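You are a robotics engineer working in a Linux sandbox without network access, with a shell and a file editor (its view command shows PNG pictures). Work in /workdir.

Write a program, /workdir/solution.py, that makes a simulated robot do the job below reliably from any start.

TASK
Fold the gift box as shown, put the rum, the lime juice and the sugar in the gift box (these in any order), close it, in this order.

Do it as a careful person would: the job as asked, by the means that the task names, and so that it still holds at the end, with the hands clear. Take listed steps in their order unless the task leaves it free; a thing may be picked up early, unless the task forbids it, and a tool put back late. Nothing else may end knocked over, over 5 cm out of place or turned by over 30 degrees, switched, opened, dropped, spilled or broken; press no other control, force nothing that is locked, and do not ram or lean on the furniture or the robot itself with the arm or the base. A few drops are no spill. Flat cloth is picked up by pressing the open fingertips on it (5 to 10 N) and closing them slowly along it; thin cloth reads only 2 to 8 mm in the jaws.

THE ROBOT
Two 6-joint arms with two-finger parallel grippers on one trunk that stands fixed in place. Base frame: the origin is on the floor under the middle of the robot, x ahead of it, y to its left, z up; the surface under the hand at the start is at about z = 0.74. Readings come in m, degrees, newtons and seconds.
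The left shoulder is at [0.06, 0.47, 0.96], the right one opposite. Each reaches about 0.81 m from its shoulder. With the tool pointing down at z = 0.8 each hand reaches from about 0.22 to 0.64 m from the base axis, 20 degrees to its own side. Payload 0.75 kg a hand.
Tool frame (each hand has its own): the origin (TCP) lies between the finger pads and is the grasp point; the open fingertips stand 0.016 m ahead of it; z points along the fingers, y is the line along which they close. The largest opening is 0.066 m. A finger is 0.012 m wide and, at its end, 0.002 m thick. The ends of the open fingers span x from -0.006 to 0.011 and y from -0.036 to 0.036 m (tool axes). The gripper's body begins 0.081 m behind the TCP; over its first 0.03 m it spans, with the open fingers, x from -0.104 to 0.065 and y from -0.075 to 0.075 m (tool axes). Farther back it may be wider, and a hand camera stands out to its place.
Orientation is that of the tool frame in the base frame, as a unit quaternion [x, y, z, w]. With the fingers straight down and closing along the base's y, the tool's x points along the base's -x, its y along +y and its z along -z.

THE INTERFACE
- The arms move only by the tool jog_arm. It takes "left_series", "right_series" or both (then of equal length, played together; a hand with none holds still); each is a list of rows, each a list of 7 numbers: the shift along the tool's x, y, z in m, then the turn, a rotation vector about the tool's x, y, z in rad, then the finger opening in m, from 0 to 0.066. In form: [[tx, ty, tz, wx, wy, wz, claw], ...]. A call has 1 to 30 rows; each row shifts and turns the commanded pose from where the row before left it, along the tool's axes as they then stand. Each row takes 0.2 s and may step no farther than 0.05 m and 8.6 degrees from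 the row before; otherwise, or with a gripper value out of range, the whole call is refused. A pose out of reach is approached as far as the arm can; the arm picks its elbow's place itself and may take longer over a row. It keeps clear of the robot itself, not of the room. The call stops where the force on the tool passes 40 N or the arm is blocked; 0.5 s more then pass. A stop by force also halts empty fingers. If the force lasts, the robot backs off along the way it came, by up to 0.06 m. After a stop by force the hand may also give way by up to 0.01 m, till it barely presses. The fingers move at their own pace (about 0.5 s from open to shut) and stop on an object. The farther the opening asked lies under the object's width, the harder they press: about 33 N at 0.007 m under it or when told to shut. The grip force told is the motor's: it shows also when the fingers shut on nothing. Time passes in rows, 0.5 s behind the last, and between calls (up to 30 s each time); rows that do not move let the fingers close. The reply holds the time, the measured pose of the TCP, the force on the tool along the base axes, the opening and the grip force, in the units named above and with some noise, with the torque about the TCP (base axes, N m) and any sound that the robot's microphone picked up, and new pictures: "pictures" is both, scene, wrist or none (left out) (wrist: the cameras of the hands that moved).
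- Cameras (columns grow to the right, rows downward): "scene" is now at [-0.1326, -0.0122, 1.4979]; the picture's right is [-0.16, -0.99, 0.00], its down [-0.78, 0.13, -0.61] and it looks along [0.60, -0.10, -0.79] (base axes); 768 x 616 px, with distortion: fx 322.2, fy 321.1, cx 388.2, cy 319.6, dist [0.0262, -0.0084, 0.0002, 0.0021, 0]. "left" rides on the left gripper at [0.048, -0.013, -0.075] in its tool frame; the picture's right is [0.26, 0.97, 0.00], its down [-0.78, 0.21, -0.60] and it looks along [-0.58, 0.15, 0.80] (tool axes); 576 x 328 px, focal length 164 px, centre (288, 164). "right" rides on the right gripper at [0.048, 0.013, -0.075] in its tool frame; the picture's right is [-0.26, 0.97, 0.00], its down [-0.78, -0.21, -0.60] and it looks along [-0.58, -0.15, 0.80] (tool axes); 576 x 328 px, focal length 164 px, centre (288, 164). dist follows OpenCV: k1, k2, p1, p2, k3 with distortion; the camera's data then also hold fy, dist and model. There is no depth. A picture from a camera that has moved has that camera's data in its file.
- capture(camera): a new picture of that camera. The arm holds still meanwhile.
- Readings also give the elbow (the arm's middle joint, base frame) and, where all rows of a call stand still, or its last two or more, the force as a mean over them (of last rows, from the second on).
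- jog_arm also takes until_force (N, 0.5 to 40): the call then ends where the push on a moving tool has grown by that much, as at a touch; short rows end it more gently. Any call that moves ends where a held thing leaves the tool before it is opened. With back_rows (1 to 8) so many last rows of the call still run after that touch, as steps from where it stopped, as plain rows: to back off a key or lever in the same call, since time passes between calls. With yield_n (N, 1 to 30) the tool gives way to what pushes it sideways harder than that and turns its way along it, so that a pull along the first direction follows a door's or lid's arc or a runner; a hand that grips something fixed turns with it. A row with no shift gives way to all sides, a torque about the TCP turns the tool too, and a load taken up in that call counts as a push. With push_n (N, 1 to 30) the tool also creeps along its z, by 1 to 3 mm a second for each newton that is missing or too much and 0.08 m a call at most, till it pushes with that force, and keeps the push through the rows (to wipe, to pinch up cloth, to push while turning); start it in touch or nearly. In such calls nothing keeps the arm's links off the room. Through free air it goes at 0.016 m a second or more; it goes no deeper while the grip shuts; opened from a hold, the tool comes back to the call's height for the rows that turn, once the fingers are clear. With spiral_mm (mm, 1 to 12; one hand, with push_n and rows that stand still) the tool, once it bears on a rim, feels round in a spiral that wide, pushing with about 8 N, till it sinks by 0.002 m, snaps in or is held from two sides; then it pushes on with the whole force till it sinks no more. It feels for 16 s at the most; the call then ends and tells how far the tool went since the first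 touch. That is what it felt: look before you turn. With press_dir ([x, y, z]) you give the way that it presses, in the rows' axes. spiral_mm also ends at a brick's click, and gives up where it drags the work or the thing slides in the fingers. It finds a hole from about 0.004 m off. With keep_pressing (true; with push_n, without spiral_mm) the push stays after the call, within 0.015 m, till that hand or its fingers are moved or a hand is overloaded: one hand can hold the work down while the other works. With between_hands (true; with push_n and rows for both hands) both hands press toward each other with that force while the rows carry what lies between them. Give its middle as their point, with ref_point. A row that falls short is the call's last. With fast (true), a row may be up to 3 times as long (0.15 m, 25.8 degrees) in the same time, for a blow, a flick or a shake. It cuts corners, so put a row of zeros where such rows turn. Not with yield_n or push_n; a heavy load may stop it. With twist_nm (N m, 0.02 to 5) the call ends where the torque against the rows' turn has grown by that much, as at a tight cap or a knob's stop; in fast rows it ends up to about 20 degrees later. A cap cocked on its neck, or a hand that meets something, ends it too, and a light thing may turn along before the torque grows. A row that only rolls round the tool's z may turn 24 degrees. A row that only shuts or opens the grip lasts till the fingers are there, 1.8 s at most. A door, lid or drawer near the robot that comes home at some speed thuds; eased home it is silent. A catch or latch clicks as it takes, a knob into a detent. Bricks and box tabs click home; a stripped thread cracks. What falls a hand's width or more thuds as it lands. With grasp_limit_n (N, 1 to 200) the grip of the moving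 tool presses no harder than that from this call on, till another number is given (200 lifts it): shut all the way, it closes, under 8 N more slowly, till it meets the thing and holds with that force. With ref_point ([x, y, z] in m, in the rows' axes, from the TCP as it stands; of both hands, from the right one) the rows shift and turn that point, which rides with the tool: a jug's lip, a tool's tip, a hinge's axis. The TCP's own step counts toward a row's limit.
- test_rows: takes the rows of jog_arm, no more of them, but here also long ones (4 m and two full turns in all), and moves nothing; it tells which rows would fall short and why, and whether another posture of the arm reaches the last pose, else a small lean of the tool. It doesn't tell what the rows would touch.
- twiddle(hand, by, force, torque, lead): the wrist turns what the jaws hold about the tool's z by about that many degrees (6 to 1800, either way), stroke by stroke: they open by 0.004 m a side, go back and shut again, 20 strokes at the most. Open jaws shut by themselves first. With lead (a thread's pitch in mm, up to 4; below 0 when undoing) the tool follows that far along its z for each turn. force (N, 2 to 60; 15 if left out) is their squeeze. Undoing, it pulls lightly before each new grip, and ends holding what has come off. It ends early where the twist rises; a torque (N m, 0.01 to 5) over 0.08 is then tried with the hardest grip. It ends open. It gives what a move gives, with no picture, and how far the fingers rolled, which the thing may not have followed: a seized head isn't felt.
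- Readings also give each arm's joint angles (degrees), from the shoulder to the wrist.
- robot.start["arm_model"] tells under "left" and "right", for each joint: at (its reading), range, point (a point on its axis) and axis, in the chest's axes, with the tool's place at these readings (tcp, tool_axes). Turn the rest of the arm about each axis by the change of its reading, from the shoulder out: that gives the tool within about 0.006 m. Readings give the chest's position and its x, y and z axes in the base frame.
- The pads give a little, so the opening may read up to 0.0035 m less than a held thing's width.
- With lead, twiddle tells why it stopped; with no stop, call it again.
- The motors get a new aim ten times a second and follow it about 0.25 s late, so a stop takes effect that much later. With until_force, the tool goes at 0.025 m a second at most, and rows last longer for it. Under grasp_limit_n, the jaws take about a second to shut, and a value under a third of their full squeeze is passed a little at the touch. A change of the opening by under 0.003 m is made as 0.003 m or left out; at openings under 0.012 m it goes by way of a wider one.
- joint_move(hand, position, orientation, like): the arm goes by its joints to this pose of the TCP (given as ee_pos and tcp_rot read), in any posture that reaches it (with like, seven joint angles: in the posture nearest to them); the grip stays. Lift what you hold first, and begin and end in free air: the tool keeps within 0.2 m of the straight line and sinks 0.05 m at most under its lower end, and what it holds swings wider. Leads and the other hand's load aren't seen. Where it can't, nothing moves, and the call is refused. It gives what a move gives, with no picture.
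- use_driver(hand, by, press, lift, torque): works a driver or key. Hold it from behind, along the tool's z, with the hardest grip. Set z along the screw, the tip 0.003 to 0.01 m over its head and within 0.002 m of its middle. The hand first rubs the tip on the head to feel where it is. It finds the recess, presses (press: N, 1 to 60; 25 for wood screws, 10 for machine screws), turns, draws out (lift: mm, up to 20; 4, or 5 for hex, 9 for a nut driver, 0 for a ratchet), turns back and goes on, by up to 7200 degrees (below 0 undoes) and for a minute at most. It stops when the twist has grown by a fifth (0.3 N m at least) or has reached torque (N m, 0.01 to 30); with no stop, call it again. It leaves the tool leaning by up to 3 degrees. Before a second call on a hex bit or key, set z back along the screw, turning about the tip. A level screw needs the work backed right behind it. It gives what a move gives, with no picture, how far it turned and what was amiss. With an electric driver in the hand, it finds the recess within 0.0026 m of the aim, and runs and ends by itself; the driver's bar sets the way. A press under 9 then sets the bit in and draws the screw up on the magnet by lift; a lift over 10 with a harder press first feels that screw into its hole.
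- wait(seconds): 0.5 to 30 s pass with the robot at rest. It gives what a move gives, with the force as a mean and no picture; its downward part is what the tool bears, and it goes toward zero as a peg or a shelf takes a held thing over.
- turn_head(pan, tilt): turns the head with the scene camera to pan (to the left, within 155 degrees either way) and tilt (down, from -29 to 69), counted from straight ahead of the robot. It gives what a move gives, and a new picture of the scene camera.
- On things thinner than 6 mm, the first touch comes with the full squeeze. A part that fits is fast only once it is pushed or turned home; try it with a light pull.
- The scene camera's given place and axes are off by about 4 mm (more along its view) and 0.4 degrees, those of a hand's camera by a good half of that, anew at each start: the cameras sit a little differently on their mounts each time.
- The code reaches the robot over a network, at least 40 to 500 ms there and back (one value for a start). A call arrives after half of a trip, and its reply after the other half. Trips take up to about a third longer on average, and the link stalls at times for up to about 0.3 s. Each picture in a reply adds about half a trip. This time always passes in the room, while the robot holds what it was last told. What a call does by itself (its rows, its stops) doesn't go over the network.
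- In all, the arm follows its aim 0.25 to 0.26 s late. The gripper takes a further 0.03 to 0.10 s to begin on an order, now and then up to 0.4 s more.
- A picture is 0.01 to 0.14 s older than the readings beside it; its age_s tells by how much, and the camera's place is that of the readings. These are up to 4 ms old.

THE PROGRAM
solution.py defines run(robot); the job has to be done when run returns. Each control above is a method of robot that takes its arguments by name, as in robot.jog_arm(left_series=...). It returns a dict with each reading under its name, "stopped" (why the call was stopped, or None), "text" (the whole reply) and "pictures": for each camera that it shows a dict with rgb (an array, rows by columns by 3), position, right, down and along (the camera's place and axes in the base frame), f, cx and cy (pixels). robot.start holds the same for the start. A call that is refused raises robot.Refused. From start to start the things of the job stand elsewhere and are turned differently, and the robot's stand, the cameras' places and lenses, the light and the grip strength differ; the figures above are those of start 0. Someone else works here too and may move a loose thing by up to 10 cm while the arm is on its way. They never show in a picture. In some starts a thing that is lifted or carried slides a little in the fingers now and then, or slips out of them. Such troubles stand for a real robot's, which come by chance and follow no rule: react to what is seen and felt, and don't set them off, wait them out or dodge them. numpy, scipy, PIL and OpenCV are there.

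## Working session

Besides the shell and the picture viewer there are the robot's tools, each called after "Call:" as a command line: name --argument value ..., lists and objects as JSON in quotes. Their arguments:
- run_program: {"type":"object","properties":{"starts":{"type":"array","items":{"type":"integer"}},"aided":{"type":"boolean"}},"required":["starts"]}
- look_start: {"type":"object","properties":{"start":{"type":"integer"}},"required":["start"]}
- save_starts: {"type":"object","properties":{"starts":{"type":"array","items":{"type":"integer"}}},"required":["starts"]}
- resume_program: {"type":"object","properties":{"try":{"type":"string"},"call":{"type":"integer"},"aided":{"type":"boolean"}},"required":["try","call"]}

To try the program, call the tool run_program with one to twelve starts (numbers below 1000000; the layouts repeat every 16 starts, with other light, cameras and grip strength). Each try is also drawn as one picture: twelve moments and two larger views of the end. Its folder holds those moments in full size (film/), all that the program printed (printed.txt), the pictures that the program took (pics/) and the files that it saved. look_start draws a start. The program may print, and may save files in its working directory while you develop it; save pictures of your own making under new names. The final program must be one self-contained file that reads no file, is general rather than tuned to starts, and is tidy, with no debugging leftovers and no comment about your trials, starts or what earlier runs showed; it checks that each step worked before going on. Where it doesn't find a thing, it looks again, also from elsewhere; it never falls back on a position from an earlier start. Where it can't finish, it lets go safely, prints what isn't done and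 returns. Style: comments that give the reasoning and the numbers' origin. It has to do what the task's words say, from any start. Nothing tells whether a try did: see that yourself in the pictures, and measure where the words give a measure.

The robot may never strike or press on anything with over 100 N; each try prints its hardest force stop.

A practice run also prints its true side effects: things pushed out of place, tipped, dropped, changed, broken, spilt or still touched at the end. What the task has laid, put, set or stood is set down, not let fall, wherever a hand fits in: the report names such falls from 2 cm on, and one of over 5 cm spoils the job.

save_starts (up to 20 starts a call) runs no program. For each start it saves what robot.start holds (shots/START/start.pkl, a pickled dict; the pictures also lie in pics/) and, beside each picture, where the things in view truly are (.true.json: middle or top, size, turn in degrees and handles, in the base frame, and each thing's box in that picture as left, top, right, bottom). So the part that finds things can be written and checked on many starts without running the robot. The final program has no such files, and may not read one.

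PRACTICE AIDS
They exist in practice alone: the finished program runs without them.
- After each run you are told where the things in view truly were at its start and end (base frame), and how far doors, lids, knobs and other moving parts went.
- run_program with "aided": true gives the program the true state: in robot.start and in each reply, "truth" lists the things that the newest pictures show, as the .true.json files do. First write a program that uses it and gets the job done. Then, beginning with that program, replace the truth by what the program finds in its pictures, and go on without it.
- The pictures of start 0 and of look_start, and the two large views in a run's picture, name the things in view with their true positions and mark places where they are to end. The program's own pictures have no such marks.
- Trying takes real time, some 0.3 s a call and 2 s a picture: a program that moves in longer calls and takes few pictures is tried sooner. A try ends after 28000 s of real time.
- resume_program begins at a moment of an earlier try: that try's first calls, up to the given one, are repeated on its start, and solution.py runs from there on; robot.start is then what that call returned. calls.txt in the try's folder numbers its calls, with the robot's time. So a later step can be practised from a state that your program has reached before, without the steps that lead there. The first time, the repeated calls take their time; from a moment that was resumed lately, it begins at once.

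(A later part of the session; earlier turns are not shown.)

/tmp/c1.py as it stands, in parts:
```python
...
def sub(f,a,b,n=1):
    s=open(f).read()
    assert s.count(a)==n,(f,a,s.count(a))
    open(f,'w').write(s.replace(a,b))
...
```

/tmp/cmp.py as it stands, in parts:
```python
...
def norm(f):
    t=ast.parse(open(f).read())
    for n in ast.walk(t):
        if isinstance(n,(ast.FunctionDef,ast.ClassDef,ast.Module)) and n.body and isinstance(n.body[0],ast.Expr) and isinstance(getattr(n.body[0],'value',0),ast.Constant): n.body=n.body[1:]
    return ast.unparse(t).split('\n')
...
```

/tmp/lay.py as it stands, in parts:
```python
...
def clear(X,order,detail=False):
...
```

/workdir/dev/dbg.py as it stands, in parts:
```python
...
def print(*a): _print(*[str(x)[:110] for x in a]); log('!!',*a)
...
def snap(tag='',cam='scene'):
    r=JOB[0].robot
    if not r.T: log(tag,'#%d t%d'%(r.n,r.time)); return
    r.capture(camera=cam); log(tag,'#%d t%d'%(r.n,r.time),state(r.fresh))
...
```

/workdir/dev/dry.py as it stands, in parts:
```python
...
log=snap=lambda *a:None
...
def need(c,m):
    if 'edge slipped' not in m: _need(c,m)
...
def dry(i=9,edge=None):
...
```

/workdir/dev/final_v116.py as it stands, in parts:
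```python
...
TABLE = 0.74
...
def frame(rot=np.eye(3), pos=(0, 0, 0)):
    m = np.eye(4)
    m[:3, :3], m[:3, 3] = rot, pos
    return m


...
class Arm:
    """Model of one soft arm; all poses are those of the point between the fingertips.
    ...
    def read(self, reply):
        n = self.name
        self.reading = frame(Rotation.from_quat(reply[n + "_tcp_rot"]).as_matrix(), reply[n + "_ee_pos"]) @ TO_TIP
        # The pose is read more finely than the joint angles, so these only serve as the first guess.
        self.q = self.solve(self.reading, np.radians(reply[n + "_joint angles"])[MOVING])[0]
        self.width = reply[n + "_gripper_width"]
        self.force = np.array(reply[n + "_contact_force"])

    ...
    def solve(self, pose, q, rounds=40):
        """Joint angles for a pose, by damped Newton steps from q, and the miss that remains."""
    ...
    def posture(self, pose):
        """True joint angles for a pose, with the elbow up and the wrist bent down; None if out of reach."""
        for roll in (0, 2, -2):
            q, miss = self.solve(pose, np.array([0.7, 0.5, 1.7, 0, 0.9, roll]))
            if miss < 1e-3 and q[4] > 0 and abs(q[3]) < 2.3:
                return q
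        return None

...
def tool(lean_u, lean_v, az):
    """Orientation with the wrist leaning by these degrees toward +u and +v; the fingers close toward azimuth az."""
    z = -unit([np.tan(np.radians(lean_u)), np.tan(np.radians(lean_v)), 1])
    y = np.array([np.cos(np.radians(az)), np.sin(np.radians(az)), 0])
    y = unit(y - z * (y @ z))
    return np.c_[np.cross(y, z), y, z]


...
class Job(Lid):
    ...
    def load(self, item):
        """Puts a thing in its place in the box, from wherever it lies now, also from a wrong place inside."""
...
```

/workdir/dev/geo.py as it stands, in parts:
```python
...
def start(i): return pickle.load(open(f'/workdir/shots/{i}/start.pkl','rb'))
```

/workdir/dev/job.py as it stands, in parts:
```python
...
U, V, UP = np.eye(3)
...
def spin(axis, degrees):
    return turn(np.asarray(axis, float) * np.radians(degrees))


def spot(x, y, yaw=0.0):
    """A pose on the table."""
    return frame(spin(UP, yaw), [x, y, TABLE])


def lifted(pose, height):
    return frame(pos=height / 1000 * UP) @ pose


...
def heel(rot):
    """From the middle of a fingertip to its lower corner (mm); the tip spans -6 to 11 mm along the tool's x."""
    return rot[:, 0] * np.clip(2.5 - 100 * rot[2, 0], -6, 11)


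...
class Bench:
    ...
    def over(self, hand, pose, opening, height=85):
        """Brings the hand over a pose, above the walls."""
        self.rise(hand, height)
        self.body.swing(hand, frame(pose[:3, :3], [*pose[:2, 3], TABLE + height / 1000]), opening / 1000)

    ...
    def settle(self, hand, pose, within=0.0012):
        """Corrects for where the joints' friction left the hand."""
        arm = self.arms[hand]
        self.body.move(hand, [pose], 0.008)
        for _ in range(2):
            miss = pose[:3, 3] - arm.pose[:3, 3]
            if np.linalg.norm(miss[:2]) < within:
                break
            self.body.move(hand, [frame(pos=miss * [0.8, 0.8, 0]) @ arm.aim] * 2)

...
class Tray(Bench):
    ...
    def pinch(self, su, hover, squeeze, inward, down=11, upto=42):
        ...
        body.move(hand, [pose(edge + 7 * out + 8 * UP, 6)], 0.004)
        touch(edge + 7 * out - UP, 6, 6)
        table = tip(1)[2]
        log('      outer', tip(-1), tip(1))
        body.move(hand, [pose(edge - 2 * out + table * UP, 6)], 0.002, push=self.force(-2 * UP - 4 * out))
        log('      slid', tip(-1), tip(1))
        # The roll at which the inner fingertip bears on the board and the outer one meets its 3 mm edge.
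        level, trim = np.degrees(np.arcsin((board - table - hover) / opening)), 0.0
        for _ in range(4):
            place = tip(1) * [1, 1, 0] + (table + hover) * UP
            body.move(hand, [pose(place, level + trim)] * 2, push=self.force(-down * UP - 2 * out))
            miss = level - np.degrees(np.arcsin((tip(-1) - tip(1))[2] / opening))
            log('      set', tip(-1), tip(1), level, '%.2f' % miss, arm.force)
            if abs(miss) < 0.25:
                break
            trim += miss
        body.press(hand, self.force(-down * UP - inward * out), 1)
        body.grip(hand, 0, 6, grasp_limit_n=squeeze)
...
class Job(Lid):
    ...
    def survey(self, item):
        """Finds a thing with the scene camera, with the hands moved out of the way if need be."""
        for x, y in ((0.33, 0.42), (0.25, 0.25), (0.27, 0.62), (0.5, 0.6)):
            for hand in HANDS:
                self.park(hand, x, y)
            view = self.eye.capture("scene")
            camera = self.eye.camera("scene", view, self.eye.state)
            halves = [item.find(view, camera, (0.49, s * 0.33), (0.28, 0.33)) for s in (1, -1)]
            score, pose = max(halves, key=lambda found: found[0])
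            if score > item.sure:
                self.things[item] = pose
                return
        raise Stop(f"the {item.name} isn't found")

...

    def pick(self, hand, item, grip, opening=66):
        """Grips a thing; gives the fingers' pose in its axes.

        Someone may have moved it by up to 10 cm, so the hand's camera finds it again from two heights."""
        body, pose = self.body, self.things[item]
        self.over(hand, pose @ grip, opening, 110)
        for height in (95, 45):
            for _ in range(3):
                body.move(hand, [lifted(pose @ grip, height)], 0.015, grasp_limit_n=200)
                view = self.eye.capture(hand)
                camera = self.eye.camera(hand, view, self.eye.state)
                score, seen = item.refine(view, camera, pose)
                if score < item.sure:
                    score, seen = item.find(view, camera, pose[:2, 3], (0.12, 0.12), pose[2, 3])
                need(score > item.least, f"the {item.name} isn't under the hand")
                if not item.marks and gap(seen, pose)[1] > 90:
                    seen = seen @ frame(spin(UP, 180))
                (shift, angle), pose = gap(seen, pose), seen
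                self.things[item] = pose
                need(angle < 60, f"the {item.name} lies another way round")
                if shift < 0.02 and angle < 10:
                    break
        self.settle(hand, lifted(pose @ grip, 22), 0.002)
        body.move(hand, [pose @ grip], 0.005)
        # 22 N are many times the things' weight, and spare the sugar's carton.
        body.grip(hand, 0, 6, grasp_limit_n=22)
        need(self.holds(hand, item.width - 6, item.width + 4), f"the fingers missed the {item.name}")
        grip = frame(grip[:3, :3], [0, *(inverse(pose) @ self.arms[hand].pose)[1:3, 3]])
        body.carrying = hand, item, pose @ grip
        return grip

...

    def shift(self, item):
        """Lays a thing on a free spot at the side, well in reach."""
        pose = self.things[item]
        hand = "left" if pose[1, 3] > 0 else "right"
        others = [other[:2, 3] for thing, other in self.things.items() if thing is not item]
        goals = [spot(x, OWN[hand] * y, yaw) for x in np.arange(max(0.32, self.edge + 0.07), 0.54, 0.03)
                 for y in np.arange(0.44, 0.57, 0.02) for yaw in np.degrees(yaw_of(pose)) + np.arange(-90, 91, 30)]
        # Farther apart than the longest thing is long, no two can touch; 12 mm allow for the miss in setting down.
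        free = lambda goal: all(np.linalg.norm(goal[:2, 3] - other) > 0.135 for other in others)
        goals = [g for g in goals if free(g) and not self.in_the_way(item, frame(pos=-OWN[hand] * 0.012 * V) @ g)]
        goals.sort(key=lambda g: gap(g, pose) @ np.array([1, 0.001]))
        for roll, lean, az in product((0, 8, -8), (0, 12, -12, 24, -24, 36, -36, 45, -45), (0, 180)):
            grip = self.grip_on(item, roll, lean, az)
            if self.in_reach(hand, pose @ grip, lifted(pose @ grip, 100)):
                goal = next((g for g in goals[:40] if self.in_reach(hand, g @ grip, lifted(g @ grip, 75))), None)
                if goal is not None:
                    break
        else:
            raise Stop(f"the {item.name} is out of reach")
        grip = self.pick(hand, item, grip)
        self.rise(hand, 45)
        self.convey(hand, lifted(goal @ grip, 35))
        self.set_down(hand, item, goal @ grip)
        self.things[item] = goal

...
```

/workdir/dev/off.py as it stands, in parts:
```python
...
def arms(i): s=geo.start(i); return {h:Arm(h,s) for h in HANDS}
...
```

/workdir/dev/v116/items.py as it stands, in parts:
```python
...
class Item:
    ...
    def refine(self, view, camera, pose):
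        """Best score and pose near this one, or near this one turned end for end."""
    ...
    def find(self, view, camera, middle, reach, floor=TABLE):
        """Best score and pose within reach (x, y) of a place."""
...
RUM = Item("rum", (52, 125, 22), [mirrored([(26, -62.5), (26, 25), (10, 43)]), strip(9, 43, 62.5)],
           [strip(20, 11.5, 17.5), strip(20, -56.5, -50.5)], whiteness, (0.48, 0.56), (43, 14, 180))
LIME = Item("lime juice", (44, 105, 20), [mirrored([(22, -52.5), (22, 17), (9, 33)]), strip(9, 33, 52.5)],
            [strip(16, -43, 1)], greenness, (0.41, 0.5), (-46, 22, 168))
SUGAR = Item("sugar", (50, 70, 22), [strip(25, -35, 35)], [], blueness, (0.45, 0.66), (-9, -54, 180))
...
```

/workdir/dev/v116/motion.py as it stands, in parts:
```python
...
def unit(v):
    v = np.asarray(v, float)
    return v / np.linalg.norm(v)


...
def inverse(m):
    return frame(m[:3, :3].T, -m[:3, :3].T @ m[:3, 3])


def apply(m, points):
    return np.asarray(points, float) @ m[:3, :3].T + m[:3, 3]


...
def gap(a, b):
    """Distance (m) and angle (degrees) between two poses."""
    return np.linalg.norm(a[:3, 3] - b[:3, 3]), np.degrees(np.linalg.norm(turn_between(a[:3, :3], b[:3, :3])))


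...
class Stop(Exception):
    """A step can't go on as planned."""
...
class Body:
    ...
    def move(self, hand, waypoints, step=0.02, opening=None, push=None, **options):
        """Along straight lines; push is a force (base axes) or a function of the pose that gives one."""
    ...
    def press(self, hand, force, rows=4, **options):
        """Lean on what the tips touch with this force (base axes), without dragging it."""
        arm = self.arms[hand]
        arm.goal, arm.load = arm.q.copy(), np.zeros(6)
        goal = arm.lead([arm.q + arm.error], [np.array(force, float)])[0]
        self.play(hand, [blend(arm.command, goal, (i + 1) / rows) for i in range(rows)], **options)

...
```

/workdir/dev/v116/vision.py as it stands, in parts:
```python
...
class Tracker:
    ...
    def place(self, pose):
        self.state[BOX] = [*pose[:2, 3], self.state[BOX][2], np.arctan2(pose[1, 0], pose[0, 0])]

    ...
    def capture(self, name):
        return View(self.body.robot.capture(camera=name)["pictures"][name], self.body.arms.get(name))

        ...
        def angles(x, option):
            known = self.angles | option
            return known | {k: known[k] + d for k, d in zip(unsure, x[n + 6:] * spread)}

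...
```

```bash
cd /workdir; ls runs/116_start311; ls runs/116_start311/pics | grep png | tail -32 | tr '\n' ' '; tail -75 runs/116_start311/calls.txt | head -50 | cut -c1-150; cat dev/items.py
```

```text
calls.txt
film
film.png
pics
printed.txt
solution.py
526_right.png 529_right.png 545_right.png 550_right.png 571_scene.png 573_left.png 578_right.png 590_scene.png 597_scene.png 598_scene.png 601_right.png 603_right.png 612_right.png 620_right.png 625_scene.png 628_right.png 630_right.png 640_scene.png 641_scene.png 642_scene.png 651_scene.png 652_scene.png 653_scene.png 662_scene.png 663_scene.png 664_scene.png 673_scene.png 674_scene.png 675_scene.png 684_scene.png 685_scene.png 686_scene.png 568 1443.9 s capture
569 1447.5 s jog_arm
570 1454.5 s jog_arm
571 1457.1 s jog_arm
572 1458.2 s joint_move
573 1458.7 s capture
574 1466.4 s jog_arm
575 1467.6 s jog_arm
576 1468.0 s capture
577 1470.4 s jog_arm
578 1470.9 s capture
579 1474.4 s jog_arm
580 1476.2 s jog_arm
581 1477.5 s jog_arm
582 1481.9 s jog_arm
583 1483.1 s joint_move
584 1485.1 s jog_arm
585 1486.9 s jog_arm
586 1488.5 s jog_arm
587 1489.6 s joint_move
588 1491.1 s turn_head
589 1491.7 s capture
590 1492.7 s capture
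591 1497.8 s jog_arm
592 1499.7 s jog_arm
593 1501.4 s jog_arm
594 1502.6 s joint_move
595 1504.2 s jog_arm
596 1506.0 s jog_arm
597 1507.7 s jog_arm
598 1508.9 s joint_move
599 1510.3 s turn_head
600 1511.0 s capture
601 1512.1 s capture
602 1517.0 s jog_arm
603 1518.8 s jog_arm
604 1520.4 s jog_arm
605 1521.5 s joint_move
606 1523.0 s jog_arm
607 1524.8 s jog_arm
608 1526.4 s jog_arm
609 1527.6 s joint_move
610 1529.0 s turn_head
611 1529.7 s capture
612 1530.7 s capture
613 1535.7 s jog_arm
614 1537.5 s jog_arm
615 1539.0 s jog_arm
616 1540.2 s joint_move
617 1541.8 s jog_arm


# ------------------------------------------------------------------------------------------------- Finding the things


def strip(half, v0, v1):
    return mirrored([(half, v0), (half, v1)])


class Item:
    """A thing that lies flat. Its axes: x across, y along it toward the cap; all sizes in mm.

    parts are the convex outlines of its body, marks those of the printing on its top. feature maps colours to about 1
    on the bare body and 0 on the table. scores are the least match that confirms the thing where it is expected, and
    the one that finds it anywhere. place is where it goes in the box: u, v and its turn."""

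    def __init__(self, name, size, parts, marks, feature, scores, place):
        self.name, self.parts, self.marks, self.feature = name, parts, marks, feature
        self.width, self.length, self.height = size
        self.least, self.sure = scores
        self.place = frame(turn([0, 0, np.radians(place[2])]), [place[0] / 1000, place[1] / 1000, BOARD])
        self.corners = np.array([(x / 1000, y / 1000, 0) for outline in parts for x, y in outline])

    def templates(self, yaw, slant, cell):
        """(Expected feature, where it counts) for the outline and for the marks, in the plane of the top, where
        the foot shows shifted by slant (m)."""
        half = int((self.length / 2 + 35) / 1000 / cell)

        def drawn(outlines, shifts):
            image = np.zeros((8 * half + 4,) * 2, np.float32)
            for outline in outlines:
                points = np.array(outline) / 1000 @ turn([0, 0, yaw])[:2, :2].T
                corners = np.vstack([points + s for s in shifts])[:, ::-1] / cell * 4 + 4 * half + 1.5
                cv2.fillConvexPoly(image, cv2.convexHull(np.round(corners).astype(np.int32)), 1)
            image = cv2.resize(image, (2 * half + 1,) * 2, interpolation=cv2.INTER_AREA)
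            return cv2.GaussianBlur(image, (0, 0), 0.0013 / cell)

        disc = lambda r: cv2.getStructuringElement(cv2.MORPH_ELLIPSE, (2 * round(r / cell) + 1,) * 2)
        whole, marks = drawn(self.parts, [0, slant]), drawn(self.marks, [0])
        pairs = [(whole, cv2.dilate(whole, disc(0.012)) * (1 - cv2.dilate(marks, disc(0.002))))]
        return pairs + [(1 - marks, cv2.erode(drawn(self.parts[:1], [0]), disc(0.002)))] * bool(self.marks)

    def match(self, view, camera, middle, reach, cell, yaws, floor):
        """Correlates the plan view round a place with the thing's looks: a score for each turn and cell, and the cells."""
        top = floor + self.height / 1000
        steps = [np.arange(-round(r / cell), round(r / cell) + 1) * cell for r in np.add(reach, self.length / 2000 + 0.035)]
        grid = np.stack(np.meshgrid(*steps, indexing="ij"), -1) + middle
        points = apply(inverse(camera), np.dstack([grid, np.full(grid.shape[:2], top)]))
        pixels = view.pixels(points)
        seen = view.inside(pixels) & (points[..., 2] > 0.02)
        rgb = view.colours(pixels)
        usual = np.median(rgb[seen], 0) if seen.any() else np.ones(3)
        # The robot's parts are dark and wider than a label's stripe.
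        dark = (rgb.max(2) < 0.45 * usual.max()) & (np.ptp(rgb, axis=2) < 25)
        seen &= cv2.morphologyEx(dark.astype(np.uint8), cv2.MORPH_OPEN, np.ones((round(0.012 / cell),) * 2)) == 0
        image, seen = (self.feature(rgb + 4, usual + 4) * seen).astype(np.float32), seen.astype(np.float32)
        slant = (camera[:2, 3] - middle) * (top - floor) / (camera[2, 3] - floor)
        total = lambda a, kernel: cv2.matchTemplate(a, kernel.astype(np.float32), cv2.TM_CCORR)

        def likeness(looks, counts):
            """Normalised correlation over the cells in sight; the floors under both spreads keep grain from scoring."""
            n = total(seen, counts) + 1
            mean, expected = total(image, counts) / n, total(seen, counts * looks) / n
            spread = (total(image ** 2, counts) / n - mean ** 2).clip(0) + 0.1 ** 2
            spread *= (total(seen, counts * looks ** 2) / n - expected ** 2).clip(0.03)
            in_sight = np.minimum(1, 1.3 * n / counts.sum())
            return (total(image, counts * looks) / n - mean * expected) / np.sqrt(spread) * in_sight

        scores = np.array([[likeness(*pair) for pair in self.templates(yaw, slant, cell)] for yaw in yaws]).clip(0)
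        scores = scores.prod(1) ** (1 / scores.shape[1])
        half = (len(grid) - scores.shape[1]) // 2
        return scores, grid[half:-half, half:-half]

    def refine(self, view, camera, pose):
        """Best score and pose near this one, or near this one turned end for end."""
        best, floor = [], pose[2, 3]
        for start in yaw_of(pose) + np.array([0, np.pi]):
            place, yaw = pose[:2, 3], start
            for reach, cell, step in ((0.016, 0.002, 5.0), (0.004, 0.001, 1.5)):
                yaws = yaw + np.radians(step) * np.arange(-3, 4)
                scores, grid = self.match(view, camera, place, (reach, reach), cell, yaws, floor)
                k, i, j = np.unravel_index(scores.argmax(), scores.shape)
                place, yaw = grid[i, j], yaws[k]
            best.append((float(scores.max()), frame(turn([0, 0, yaw]), [*place, floor])))
        return max(best, key=lambda found: found[0])

    def find(self, view, camera, middle, reach, floor=TABLE):
        """Best score and pose within reach (x, y) of a place."""
        yaws = np.radians(np.arange(0, 360, 15))
        scores, grid = self.match(view, camera, np.array(middle), reach, CELL, yaws, floor)
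        peaks, found = scores.max(0), []
        for _ in range(3):
            cell = np.unravel_index(peaks.argmax(), peaks.shape)
            yaw = yaws[scores[(..., *cell)].argmax()]
            found.append(self.refine(view, camera, frame(turn([0, 0, yaw]), [*grid[cell], floor])))
            peaks[np.linalg.norm(grid - grid[cell], axis=2) < 0.04] = -1
            if found[-1][0] > 0.8:
                break
        return max(found, key=lambda found: found[0])


def yaw_of(pose):
    return np.arctan2(pose[1, 0], pose[0, 0])


# Each colour is judged against the usual one round about, which takes out the light and the camera's colour cast.
def whiteness(rgb, usual):
    return np.clip(np.log(rgb.min(-1) / usual.min()) / 0.4, -2, 2)


def greenness(rgb, usual):
    green = lambda c: (2 * c[..., 1] - c[..., 0] - c[..., 2]) / c.sum(-1)
    return np.clip((green(rgb) - green(usual) - 0.05) / 0.2, 0, 1)


def blueness(rgb, usual):
    return np.clip((tint_of(usual) - tint_of(rgb) - 0.06) / 0.15, 0, 1)


# Sizes and printing as measured. The places keep 10 mm and more from the sides and the front wall, where the lid's wings
# and flap come down, and leave room for a finger on both sides of each thing.
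RUM = Item("rum", (52, 125, 22), [mirrored([(26, -62.5), (26, 25), (10, 43)]), strip(9, 43, 62.5)],
           [strip(20, 11.5, 17.5), strip(20, -56.5, -50.5)], whiteness, (0.48, 0.56), (43, 14, 180))
LIME = Item("lime juice", (44, 105, 20), [mirrored([(22, -52.5), (22, 17), (9, 33)]), strip(9, 33, 52.5)],
            [strip(16, -43, 1)], greenness, (0.41, 0.5), (-46, 22, 168))
SUGAR = Item("sugar", (50, 70, 22), [strip(25, -35, 35)], [], blueness, (0.45, 0.66), (-9, -54, 180))
ITEMS = (SUGAR, LIME, RUM)
```

View /workdir/runs/116_start311/film.png

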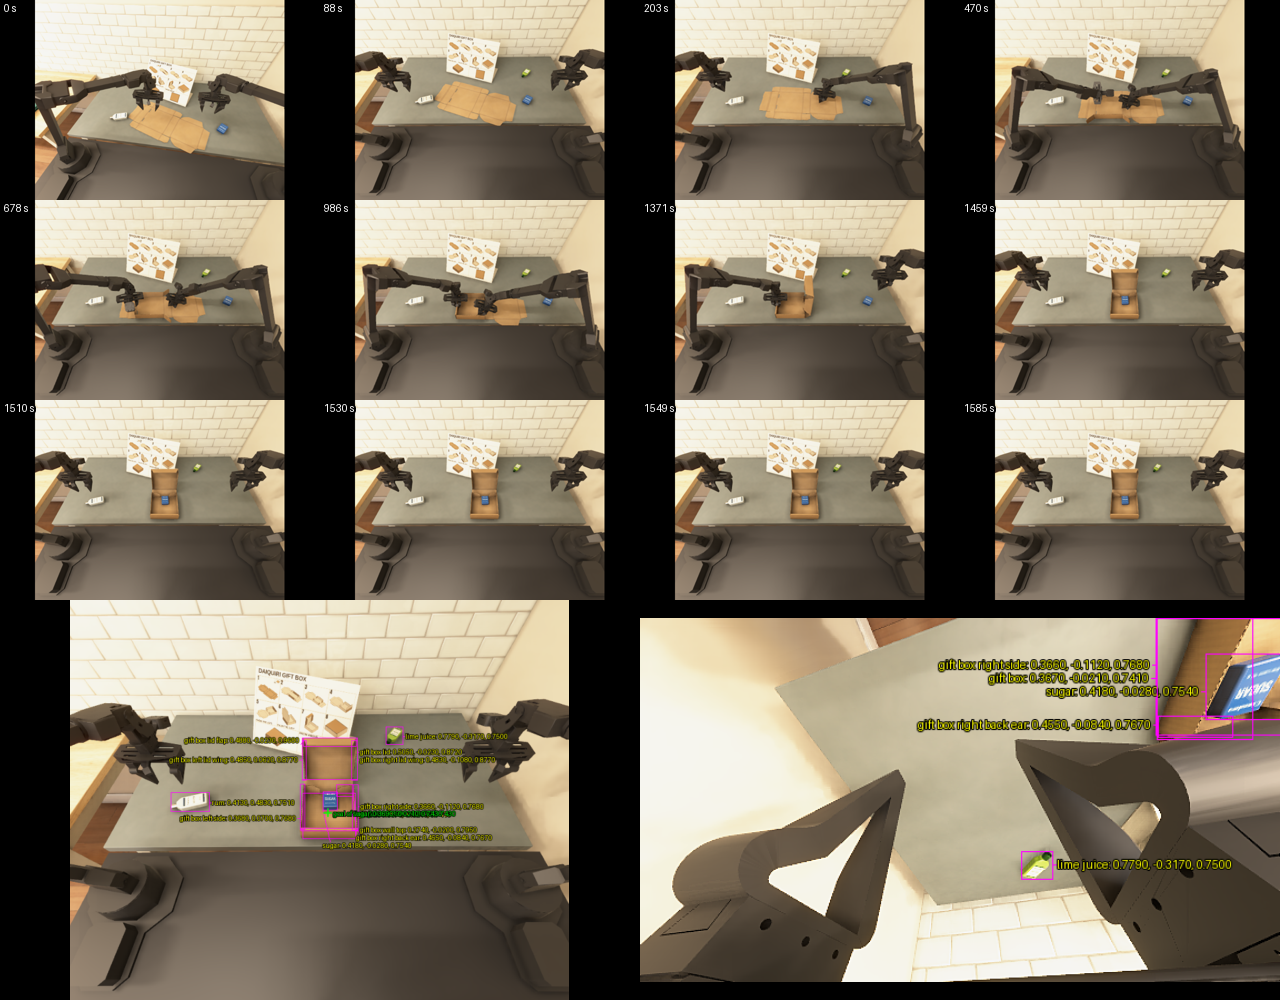

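```bash
cd /workdir; cat dev/dry.py | head -40; cat > /tmp/reach.py <<'EOF'
import runpy,pickle,glob,json,numpy as np
g=runpy.run_path('/workdir/dev/final_v116.py'); globals().update(g)
st=pickle.load(open('/workdir/shots/7/start.pkl','rb'))
arm=Arm('right',st)
np.set_printoptions(precision=0,suppress=True)
print(arm.points.round(3).tolist(), np.degrees(arm.limits).tolist())
for r in (0.60,0.65,0.68,0.70,0.72,0.74,0.76,0.78,0.80,0.82):
    row=[]
    for lean in (0,15,30,40,45,50,55,60,65,70):
        p=frame(tool(-lean,0,90),[0.06+r,-0.47,TABLE+0.01]); q=arm.posture(p)
        row.append('%d:%s'%(lean,'--' if q is None else 'e%.0f/w%.0f'%tuple(np.degrees(q[[2,4]]))))
    print(r,' '.join(row))
for s in range(16):
    f=glob.glob('/workdir/shots/%d/pics/*scene*.true.json'%s)
    if not f: continue
    t=json.load(open(f[0])); t=t['things'] if isinstance(t,dict) else t
    out=[]
    for x in t:
        if x['name'] in ('rum','lime juice','sugar'):
            c=np.array(x['centre']); out.append('%s (%.2f %.2f) r%.3f y%d'%(x['name'][:4],c[0],c[1],np.hypot(c[0]-0.06,abs(c[1])-0.47),x['yaw']))
    print(s,' | '.join(out))
EOF
python3 /tmp/reach.py
```

```text
"""kinematic dry run: prints reach margins and clearances of each step"""
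import sys,pickle,json,glob,numpy as np
exec(''.join(open('/workdir/dev/%s.py'%n).read() for n in ('motion','vision','items','job')))
OFF=sum(len(open('/workdir/dev/%s.py'%n).read().split('\n'))-1 for n in ('motion','vision','items'))
from scipy.spatial import cKDTree
log=snap=lambda *a:None
_need=need
def need(c,m):
    if 'edge slipped' not in m: _need(c,m)
np.set_printoptions(precision=1,suppress=True,linewidth=200)
def boxpts(x,y,z,n=4): return np.array(np.meshgrid(np.linspace(*x,n),np.linspace(*y,n),np.linspace(*z,n))).reshape(3,-1).T
HANDPTS=np.vstack([boxpts((-22,22),(-75,75),(-120,-81),6),boxpts((35,60),(-25,25),(-100,-72)),boxpts((-108,-50),(-30,30),(-135,-81)),boxpts((-28,28),(-28,28),(-230,-120),5)])/1000-[0,0,TIP]
class Dry:
    class Refused(Exception): pass
    def __init__(s,i): s.start=pickle.load(open('/workdir/shots/%d/start.pkl'%i,'rb')); s.stat={}
    def wait(s,**k): pass
    def turn_head(s,**k): pass
def truth(i):
    T={}
    for f in glob.glob('/workdir/shots/%d/pics/*.true.json'%i):
        t=json.load(open(f)); T.update({x['name']:x for x in (t['things'] if isinstance(t,dict) else t)})
    return T
def dry(i=9,edge=None):
    j=Job(Dry(i)); T=truth(i); t=T['gift box']; j.eye.place(spot(*t['centre'][:2],t['yaw']-180)); b=j.body; st=j.robot.stat
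    j.edge=edge or (0.296 if i==2 else 0.23); j.things={it:spot(*T[it.name]['centre'][:2],T[it.name]['yaw']) for it in ITEMS}; j.shifts=[]
    W={}
    def low(k,v):
        if v<st.get(k,9e9):
            st[k]=v; f=sys._getframe(); names=[]
            while f: 
                if f.f_code.co_filename=='<string>' and f.f_code.co_name not in ('move','trace','swing','<lambda>','<listcomp>'): names.append('%s:%d'%(f.f_code.co_name,f.f_lineno-OFF))
                f=f.f_back
            W[k]='/'.join(names[:2])
    def visit(hand,q):
        arm=b.arms[hand]; arm.q=q; pose=arm.forward(q)[0]; P=apply(pose,HANDPTS)
        o=b.arms['right' if hand=='left' else 'left']; O=apply(o.pose,HANDPTS)
        low('hands',1000*cKDTree(O).query(P)[0].min()); low('table',1000*(P[:,2].min()-TABLE))
        low('plate',1000*np.maximum(P[:,0]-.175,P[:,2]-.838).min()); low('-card',-1000*(P[:,0]-.58*(P[:,2]-TABLE)).max())
        low('straight',np.degrees(q[2])); low('J5',abs(np.degrees(q[4]))); low('limit',np.degrees(np.minimum(q-arm.limits[:,0],arm.limits[:,1]-q).min()))
        if j.eye.angles['back wall']>20 and j.check_lid:
[[0.06, -0.47, 0.912], [0.06, -0.47, 0.96], [0.136, -0.376, 1.241], [0.261, -0.222, 1.216], [0.323, -0.145, 1.203], [0.323, -0.146, 1.099]] [[-175.0, 175.0], [-104.0, 70.0], [2.0, 178.0], [-175.0, 175.0], [-105.00000000000001, 126.0], [-197.0, 197.0]]
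0.6 0:-- 15:e63/w49 30:e82/w21 40:e91/w4 45:-- 50:-- 55:-- 60:-- 65:-- 70:--
0.65 0:-- 15:e34/w64 30:e64/w31 40:e75/w13 45:e80/w4 50:-- 55:-- 60:-- 65:-- 70:--
0.68 0:-- 15:-- 30:e49/w39 40:e64/w19 45:e69/w10 50:e73/w1 55:-- 60:-- 65:-- 70:--
0.7 0:-- 15:-- 30:e35/w46 40:e54/w24 45:e60/w14 50:e65/w5 55:-- 60:-- 65:-- 70:--
0.72 0:-- 15:-- 30:-- 40:e43/w30 45:e50/w19 50:e56/w10 55:e61/w1 60:-- 65:-- 70:--
0.74 0:-- 15:-- 30:-- 40:-- 45:-- 50:e45/w16 55:e51/w6 60:-- 65:-- 70:--
0.76 0:-- 15:-- 30:-- 40:-- 45:-- 50:-- 55:-- 60:-- 65:-- 70:--
0.78 0:-- 15:-- 30:-- 40:-- 45:-- 50:-- 55:-- 60:-- 65:-- 70:--
0.8 0:-- 15:-- 30:-- 40:-- 45:-- 50:-- 55:-- 60:-- 65:-- 70:--
0.82 0:-- 15:-- 30:-- 40:-- 45:-- 50:-- 55:-- 60:-- 65:-- 70:--
0 rum (0.31 0.32) r0.292 y140 | lime (0.27 -0.44) r0.216 y-178 | suga (0.51 -0.51) r0.454 y-35
1 rum (0.40 0.34) r0.364 y69 | lime (0.53 -0.34) r0.489 y23 | suga (0.29 -0.40) r0.246 y91
2 rum (0.46 0.42) r0.404 y130 | lime (0.50 -0.43) r0.443 y-160 | suga (0.35 -0.36) r0.313 y93
3 rum (0.44 0.47) r0.377 y61 | lime (0.55 -0.37) r0.497 y36 | suga (0.32 -0.22) r0.361 y-130
4 rum (0.67 0.35) r0.620 y132 | lime (0.55 -0.36) r0.502 y116 | suga (0.42 -0.32) r0.394 y-66
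5 rum (0.58 0.32) r0.544 y-109 | lime (0.56 -0.33) r0.523 y-9 | suga (0.34 -0.36) r0.302 y-97
6 rum (0.45 0.31) r0.417 y176 | lime (0.48 -0.39) r0.423 y-163 | suga (0.37 -0.46) r0.308 y-113
7 rum (0.42 0.42) r0.369 y18 | lime (0.71 -0.38) r0.656 y52 | suga (0.42 -0.34) r0.386 y54
8 rum (0.30 0.51) r0.241 y49 | lime (0.48 -0.23) r0.482 y-150 | suga (0.36 -0.39) r0.314 y-129
9 rum (0.67 0.40) r0.611 y123 | lime (0.61 -0.44) r0.550 y69 | suga (0.33 -0.39) r0.276 y-136
10 rum (0.53 0.48) r0.468 y-114 | lime (0.51 -0.31) r0.482 y28 | suga (0.30 -0.40) r0.247 y179
11 rum (0.36 0.43) r0.305 y-108 | lime (0.55 -0.47) r0.487 y-152 | suga (0.40 -0.42) r0.346 y-164
12 rum (0.60 0.41) r0.541 y-18 | lime (0.48 -0.36) r0.433 y154 | suga (0.29 -0.41) r0.240 y14
13 rum (0.38 0.39) r0.327 y42 | lime (0.51 -0.31) r0.474 y105 | suga (0.29 -0.42) r0.233 y164
14 rum (0.30 0.40) r0.254 y-36 | lime (0.56 -0.34) r0.517 y31 | suga (0.36 -0.37) r0.318 y12
15 rum (0.54 0.34) r0.501 y46 | lime (0.42 -0.42) r0.361 y27 | suga (0.39 -0.55) r0.336 y169
```

```bash
cd /workdir; cat > /tmp/reach2.py <<'EOF'
import runpy,pickle,glob,json,numpy as np
g=runpy.run_path('/workdir/dev/final_v116.py'); globals().update(g)
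st=pickle.load(open('/workdir/shots/7/start.pkl','rb'))
arm=Arm('right',st)
np.set_printoptions(precision=0,suppress=True)
for z in (0.012,0.025,0.07):
  for r in (0.58,0.62,0.70,0.72,0.735,0.75,0.765):
    row=[]
    for lean in (35,45,50,55,60):
        p=frame(tool(-lean,0,90),[0.06+r,-0.47,TABLE+z]); q,m=arm.solve(p,np.array([0,0.5,1.7,0,0.9,0]))
        row.append('%d:%s'%(lean,'--' if m>1e-3 else '%.0f/%.0f/%.0f'%tuple(np.degrees(q[[1,2,4]]))))
    print(z,r,' '.join(row))
EOF
python3 /tmp/reach2.py; sed -n 40,78p dev/dry.py; python3 - <<'EOF'
import re
L=open('/workdir/runs/116_start309/calls.txt').read().split('\n'); print(L[:3]); print([l for l in L if 'turn_head' in l])
EOF
```

```text
0.012 0.58 35:42/93/10 45:42/100/-8 50:43/103/-16 55:44/105/-24 60:46/107/-33
0.012 0.62 35:48/81/16 45:47/89/-1 50:47/92/-10 55:48/95/-18 60:50/97/-26
0.012 0.7 35:64/46/34 45:60/61/14 50:59/65/5 55:59/69/-3 60:60/72/-12
0.012 0.72 35:-- 45:65/51/20 50:64/56/10 55:63/61/1 60:63/64/-7
0.012 0.735 35:-- 45:69/41/24 50:67/48/14 55:66/54/5 60:66/57/-4
0.012 0.75 35:-- 45:-- 50:-- 55:-- 60:70/50/1
0.012 0.765 35:-- 45:-- 50:-- 55:-- 60:--
0.025 0.58 35:41/93/11 45:40/101/-6 50:41/104/-15 55:42/106/-23 60:44/108/-31
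0.025 0.62 35:46/81/18 45:45/90/0 50:46/93/-8 55:46/96/-17 60:48/97/-25
0.025 0.7 35:63/47/35 45:59/61/15 50:58/66/6 55:58/70/-2 60:58/73/-11
0.025 0.72 35:-- 45:63/51/21 50:62/57/11 55:61/62/2 60:61/65/-6
0.025 0.735 35:-- 45:68/42/25 50:66/49/15 55:65/55/6 60:64/58/-3
0.025 0.75 35:-- 45:-- 50:-- 55:69/46/10 60:68/51/1
0.025 0.765 35:-- 45:-- 50:-- 55:-- 60:--
0.07 0.58 35:35/93/17 45:34/101/-0 50:34/105/-9 55:35/107/-17 60:36/110/-26
0.07 0.62 35:41/81/23 45:39/90/5 50:39/94/-3 55:40/97/-12 60:41/99/-20
0.07 0.7 35:59/47/40 45:53/62/20 50:52/67/11 55:52/71/2 60:52/75/-7
0.07 0.72 35:67/31/48 45:58/52/25 50:57/58/15 55:56/63/6 60:56/67/-3
0.07 0.735 35:-- 45:63/43/29 50:60/51/19 55:59/57/9 60:59/61/1
0.07 0.75 35:-- 45:69/30/36 50:65/41/24 55:63/48/14 60:62/54/4
0.07 0.765 35:-- 45:-- 50:-- 55:68/38/19 60:66/45/9
        if j.eye.angles['back wall']>20 and j.check_lid:
            F=folded(j.eye.box,j.eye.angles); L=np.vstack([apply(F[n],PANELS[n].rim[::2,0]) for n in ('lid','flap','far wing','near wing')]+[apply(F['lid'],boxpts((-.087,.087),(-.33,-.15),(0,0),10))])
            pts=arm.forward(q)[2]; fore=pts[2]+np.linspace(0,1,20)[:,None]*(pts[4]-pts[2])
            low('lid',1000*min(cKDTree(L).query(P)[0].min(),cKDTree(L).query(fore)[0].min()-0.04))
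    j.check_lid=True
    for h,arm in b.arms.items():
        def lead(path,forces,arm=arm,h=h):
            for q in path: visit(h,q)
            arm.goal=path[-1]; return [arm.forward(q)[0] for q in path]
        arm.lead=lead; arm.learn=lambda m:None
    def play(hand,commands,**k): b.arms[hand].command=commands[-1]; b.arms[hand].width=0.059 if k.get('grasp_limit_n')==15 else b.arms[hand].opening; b.clicks+=1
    b.play=play
    def look(name,view=None,tries=1,options=({},)):
        if len(options)>1:
            k=list(options[0])
            j.eye.angles.update(options[-1] if 'flap' in k else options[0] if len(k)>1 or k[0]=='back wall' else options[1] if k[0].endswith('ear') else options[-1])
            if k==['back wall'] and j.eye.angles['lid']<5: j.eye.angles.update({'back wall':35,'lid':-6})
        return True
    j.eye.look=look; j.eye.capture=lambda n:None; j.eye.camera=lambda *a:None; j.survey=lambda it:[j.park(h) for h in HANDS]
    j.holds=lambda hand,a,c:(a,c) not in ((-1,1),) or b.arms[hand].opening==0
    Item.refine=lambda self,v,c,pose:(0.9,pose); b.anchor=lambda h:None; sw=j.sweep; j.sweep=lambda *a:sw(*a)+5
    b.together=lambda **paths:[b.trace(h,[p[0][k]],[p[1][k]]) for k in range(len(paths['left'][0])) for h,p in paths.items()]
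    sh=j.shift
    def shift(it): sh(it); j.shifts.append(it.name[0])
    j.shift=shift
    for h in HANDS: j.park(h)
    def do(name,f,quiet=False):
        st.clear()
        try: f(); r=''
        except Stop as e: r=str(e)
        if not quiet or r: print('%-26s'%name,' '.join('%s %.0f'%kv+('[%s]'%W[kv[0]] if kv[1]<{'hands':20,'table':5,'plate':5,'limit':22,'straight':20,'J5':12,'lid':10}.get(kv[0],-999) else '') for kv in st.items()),r)
        return dict(st)
    j.dry=do
    return j
if __name__=='__main__':
    for i in map(int,sys.argv[1:]):
        j=dry(i); print('start',i)
        for name,f in j.steps()[2:]: j.dry(name,f)
        print(j.shifts)
['1 4.0 s jog_arm', '2 4.8 s joint_move', '3 8.1 s jog_arm']
['5 10.1 s turn_head', '224 436.5 s turn_head']
```

```bash
cd /workdir; sed -n 150,226p runs/116_start309/calls.txt | awk '{printf "%s:%s:%s ", $1,$2,substr($4,1,3)}'; echo; ls runs/116_start309/pics | grep png | awk -F_ '$1>150 && $1<250' | tr '\n' ' '; ls runs/116_start309/film
```

```text
150:297.3:wai 151:300.4:jog 152:301.6:jog 153:302.7:jog 154:308.1:jog 155:308.9:joi 156:311.3:jog 157:315.9:jog 158:316.8:joi 159:316.9:cap 160:320.3:jog 161:322.3:jog 162:323.7:jog 163:325.1:jog 164:328.9:jog 165:331.0:jog 166:332.4:jog 167:333.8:jog 168:335.8:jog 169:338.0:jog 170:340.9:jog 171:341.7:joi 172:343.9:jog 173:347.7:jog 174:348.5:joi 175:348.6:cap 176:353.5:jog 177:355.3:jog 178:356.7:jog 179:358.1:jog 180:362.8:jog 181:364.2:jog 182:364.3:cap 183:365.9:jog 184:367.1:jog 185:368.3:jog 186:369.7:jog 187:370.9:jog 188:372.1:jog 189:373.7:jog 190:374.7:jog 191:375.5:jog 192:382.1:jog 193:385.7:jog 194:386.7:jog 195:387.8:jog 196:389.2:jog 197:390.1:jog 198:392.1:jog 199:393.5:jog 200:393.6:cap 201:395.2:jog 202:396.2:jog 203:397.2:jog 204:398.4:jog 205:399.7:jog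 206:401.1:jog 207:402.3:jog 208:403.5:jog 209:404.9:jog 210:405.9:jog 211:406.7:jog 212:413.4:jog 213:416.8:jog 214:417.6:jog 215:419.0:jog 216:420.5:jog 217:422.1:jog 218:426.5:jog 219:427.3:joi 220:428.8:jog 221:430.4:jog 222:434.6:jog 223:435.4:joi 224:436.5:tur 225:436.7:cap 226:438.0:cap 
152_left.png 172_left.png 189_scene.png 206_scene.png 213_left.png 233_left.png 00_0s.png
01_72s.png
02_137s.png
03_290s.png
04_437s.png
05_523s.png
06_681s.png
07_891s.png
08_1084s.png
09_1186s.png
10_1291s.png
11_1427s.png
```

```bash
cd /workdir; grep -h "rolled" runs/10[3-7]_start*/log.txt | python3 -c "
import sys,re,numpy as np
R=[]
for l in sys.stdin:
    v=[np.array(x.split(),float) for x in re.findall(r'\[([^\]]*)\]',l)]; R.append((round(float(np.linalg.norm(v[2])),1),v[2].tolist(),float(l.split()[-1]),int(np.sign(v[0][0]))))
R.sort(reverse=True); print(len(R)); [print(r) for r in R[:8]]; print(R[len(R)//2])"
```

```text
Traceback (most recent call last):
  File "<string>", line 5, in <module>
    v=[np.array(x.split(),float) for x in re.findall(r'\[([^\]]*)\]',l)]; R.append((round(float(np.linalg.norm(v[2])),1),v[2].tolist(),float(l.split()[-1]),int(np.sign(v[0][0]))))
                                                                                                               ~^^^
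IndexError: list index out of range
```

View /workdir/runs/116_start309/film/04_437s.png

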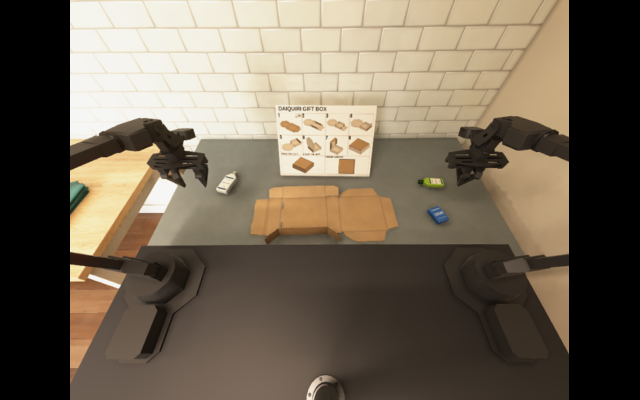

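```bash
cd /workdir; grep -h "  rolled \[" runs/10[3-7]_start*/log.txt | python3 -c "
import sys,re,numpy as np
R=[]
for l in sys.stdin:
    v=[np.array(x.split(),float) for x in re.findall(r'\[([^\]]*)\]',l)]
    if len(v)==3: R.append((round(float(np.linalg.norm(v[2])),1),v[2].tolist(),float(l.split()[-1]),int(np.sign(v[0][0]))))
R.sort(reverse=True); print(len(R)); [print(r) for r in R[:8]]; print(R[len(R)//2])"; grep -h "  set \[" runs/10[3-7]_start*/log.txt | python3 -c "
import sys,re,numpy as np
R=[]
for l in sys.stdin:
    v=[np.array(x.split(),float) for x in re.findall(r'\[([^\]]*)\]',l)]
    if len(v)==3: R.append((round(float(np.linalg.norm(v[2])),1),v[2].tolist(),int(np.sign(v[0][0]))))
R.sort(reverse=True); print(len(R)); [print(r) for r in R[:4]]; print(R[len(R)//2])"
```

```text
33
(26.1, [-16.9, 9.0, 17.8], 52.1, -1)
(26.1, [-17.7, 10.4, 16.1], 51.5, -1)
(23.5, [-14.1, 9.2, 16.4], 55.6, -1)
(22.4, [-13.0, 8.0, 16.4], 53.5, -1)
(22.2, [-14.4, 8.9, 14.4], 53.9, -1)
(22.0, [-13.2, 7.0, 16.2], 52.3, -1)
(20.3, [-11.5, 7.5, 14.9], 53.0, -1)
(18.4, [-9.8, 7.7, 13.6], 53.2, -1)
(11.9, [8.3, -3.6, 7.8], 48.8, 1)
42
(25.3, [-9.0, 9.1, 21.8], -1)
(25.1, [-9.3, 9.9, 21.1], -1)
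(24.4, [-9.0, 8.3, 21.1], -1)
(24.1, [19.2, -9.5, 11.0], 1)
(20.9, [15.1, -8.5, 11.6], 1)
```

```bash
cd /workdir; cat > /tmp/e5.py <<'EOF'
exec(open('/tmp/c1.py').read())
sub(J,'''item.find(view, camera, (0.49, s * 0.33), (0.28, 0.33))''','''item.find(view, camera, (0.515, s * 0.33), (0.305, 0.33))''')
sub(J,'''    def pick(self, hand, item, grip, opening=66):
        """Grips a thing; gives the fingers' pose in its axes.

        Someone may have moved it by up to 10 cm, so the hand's camera finds it again from two heights."""
        body, pose = self.body, self.things[item]
        self.over(hand, pose @ grip, opening, 110)
        for height in (95, 45):
            for _ in range(3):
                body.move(hand, [lifted(pose @ grip, height)], 0.015, grasp_limit_n=200)
                view = self.eye.capture(hand)
                camera = self.eye.camera(hand, view, self.eye.state)
                score, seen = item.refine(view, camera, pose)
                if score < item.sure:
                    score, seen = item.find(view, camera, pose[:2, 3], (0.12, 0.12), pose[2, 3])
                need(score > item.least, f"the {item.name} isn't under the hand")
                if not item.marks and gap(seen, pose)[1] > 90:
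                    seen = seen @ frame(spin(UP, 180))
                (shift, angle), pose = gap(seen, pose), seen
                self.things[item] = pose
                need(angle < 60, f"the {item.name} lies another way round")
                if shift < 0.02 and angle < 10:
                    break
''','''    def sight(self, hand, item):
        """Finds a thing again with the camera of the hand over it, as someone may have moved it by up to 10 cm.

        Tells whether it lies about where it was thought to."""
        pose, view = self.things[item], self.eye.capture(hand)
        camera = self.eye.camera(hand, view, self.eye.state)
        score, seen = item.refine(view, camera, pose)
        if score < item.sure:
            score, seen = item.find(view, camera, pose[:2, 3], (0.12, 0.12), pose[2, 3])
        need(score > item.least, f"the {item.name} isn't under the hand")
        if not item.marks and gap(seen, pose)[1] > 90:
            seen = seen @ frame(spin(UP, 180))
        self.things[item], (shift, angle) = seen, gap(seen, pose)
        need(angle < 60, f"the {item.name} lies another way round")
        return shift < 0.02 and angle < 10

    def pick(self, hand, item, grip, opening=66):
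        """Grips a thing, after a look at it from two heights; gives the fingers' pose in its axes."""
        body = self.body
        self.over(hand, self.things[item] @ grip, opening, 110)
        for height in (95, 45):
            for _ in range(3):
                body.move(hand, [lifted(self.things[item] @ grip, height)], 0.015, grasp_limit_n=200)
                if self.sight(hand, item):
                    break
        pose = self.things[item]
''')
sub(J,'''    def shift(self, item):
        """Lays a thing on a free spot at the side, well in reach."""
''','''    def rake(self, hand, item):
        """Draws a thing that no grip reaches toward the shoulder, with the shut fingertips pressed on its near end.

        From straight above the hand reaches 0.58 m from its shoulder, leaning toward it 0.75 m."""
        shoulder = self.arms[hand].points[0] * [1, 1, 0]

        def way(share):
            """The fingertips' pose after this share of the way, which starts 14 mm within the thing's flat top."""
            pose, half = self.things[item], np.array([item.width, item.length]) / 2 - 14
            near = np.clip(apply(inverse(pose), shoulder)[:2] * 1000, -half, [half[0], 5])
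            out = apply(pose, [*near / 1000, 0]) * [1, 1, 0] - shoulder
            need(np.linalg.norm(out) > 0.53, f"the {item.name} is out of reach")
            reach, out = np.interp(share, [0, 1], [np.linalg.norm(out), 0.5]), unit(out)
            # These leans keep both the elbow and the wrist bent.
            lean = np.interp(reach, [0.5, 0.58, 0.7, 0.735, 0.75], [18, 28, 42, 50, 55])
            rot = spin(UP, np.degrees(np.arctan2(out[1], out[0]))) @ tool(-lean, 0, 90)
            return frame(rot, shoulder + reach * out + TABLE * UP + (item.height * UP - heel(rot)) / 1000)

        self.over(hand, way(0), 0, 90)
        for _ in range(3):
            self.body.move(hand, [lifted(way(0), 45)], 0.015, grasp_limit_n=200)
            if self.sight(hand, item):
                break
        self.settle(hand, lifted(way(0), 12), 0.002)
        self.body.move(hand, [way(0)], 0.003, push=-3 * UP)
        self.body.press(hand, -6 * UP)
        snap('      on top'); snap('        ', hand); log('        ', self.arms[hand].pose[:3, 3] * 1000, way(0)[:3, 3] * 1000, np.degrees(self.arms[hand].q))
        drag = 6 * (0.4 * unit((way(1) - way(0))[:3, 3]) - UP)
        self.body.move(hand, [way(share) for share in np.linspace(0, 1, 9)[1:]], 0.006, push=drag)
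        snap('      raked'); snap('        ', hand); log('        ', self.arms[hand].pose[:3, 3] * 1000, way(1)[:3, 3] * 1000)
        self.body.move(hand, [lifted(way(1), 30)], 0.005)

    def shift(self, item):
        """Lays a thing on a free spot at the side, well in reach, or failing that draws it nearer."""
''')
sub(J,'''        else:
            raise Stop(f"the {item.name} is out of reach")
        grip = self.pick(hand, item, grip)
''','''        else:
            self.rake(hand, item)
            self.survey(item)
            return
        grip = self.pick(hand, item, grip)
''')
sub(J,'''        for _ in range(2):
            pose = lifted(self.things[item], 3 * inside)''','''        for _ in range(4):
            pose = lifted(self.things[item], 3 * inside)''')
EOF
python3 /tmp/e5.py; cat > /tmp/far.py <<'EOF'
import sys; sys.argv=['x']
exec(open('/workdir/dev/dry.py').read().split("if __name__")[0])
import collections
res=collections.Counter()
for it,s in ((LIME,-1),(RUM,1),(SUGAR,-1)):
  for r in (0.56,0.60,0.64,0.68,0.72,0.74,0.76):
    row=''
    for az in (0,12,25):
      for yaw in range(0,360,30):
        j=dry(7); j.eye.place(spot(0.365,-0.02,90)); j.eye.angles.update({'back wall':47,'lid':38})
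        j.things={it:spot(0.06+r*np.cos(np.radians(az)),s*(0.47-r*np.sin(np.radians(az))),yaw)}
        n=[0]; rk=j.rake
        def rake(hand,item):
            p0=j.things[item][:3,3].copy(); rk(hand,item); n[0]+=1
            sh=j.arms[hand].points[0]*[1,1,0]; d=p0*[1,1,0]-sh
            j.things[item]=frame(j.things[item][:3,:3],sh+unit(d)*0.53+TABLE*UP)
        j.rake=rake; j.robot.stat.clear()
        try: j.load(it); c='r' if n[0] else 's' if j.shifts else '.'
        except Stop as e: c='X'; res[str(e)[:22]]+=1
        st=j.robot.stat
        if c!='X' and (st['table']<5 or st['J5']<6): c=c.upper() if c!='.' else '!'
        row+=c
      row+=' '
    print(it.name[:4],r,row,flush=True)
print(res)
EOF
timeout 560 python3 /tmp/far.py
```

```text
lime 0.56 ..sss....... ...ss....... ...ss....... 
lime 0.6 sssssss..... .ssssss..... .sssssss.... 
lime 0.64 rsssssrsssss rsssssrsssss srsssssrssss 
lime 0.68 rrsssrrrsssr rrssssrrssss rrrsssrrSXss 
lime 0.72 rrrsrrrrSsSr rrrssrrrrsSr rrrrsrrrrXsS 
lime 0.74 rrrrrrrrrsrr rrrrrrrrrXSr rrrrrrrrrrsr 
lime 0.76 XXXXXXXrrrrr rXXXXXXrrrrr rXXXXXXrrrrr 
rum 0.56 ..sss....... ..ss........ ..ss........ 
rum 0.6 sssssss..... ssssss...... ssssss.....s 
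rum 0.64 rsssssrsssss rsssssrsssss sssssrsssssr 
rum 0.68 rrsssrrrsssr rssssrrssssr rsssrrrssXsr 
rum 0.72 rrrsrrrrSsSr rrssrrrrSsrr rrsrrrrSsXrr 
```

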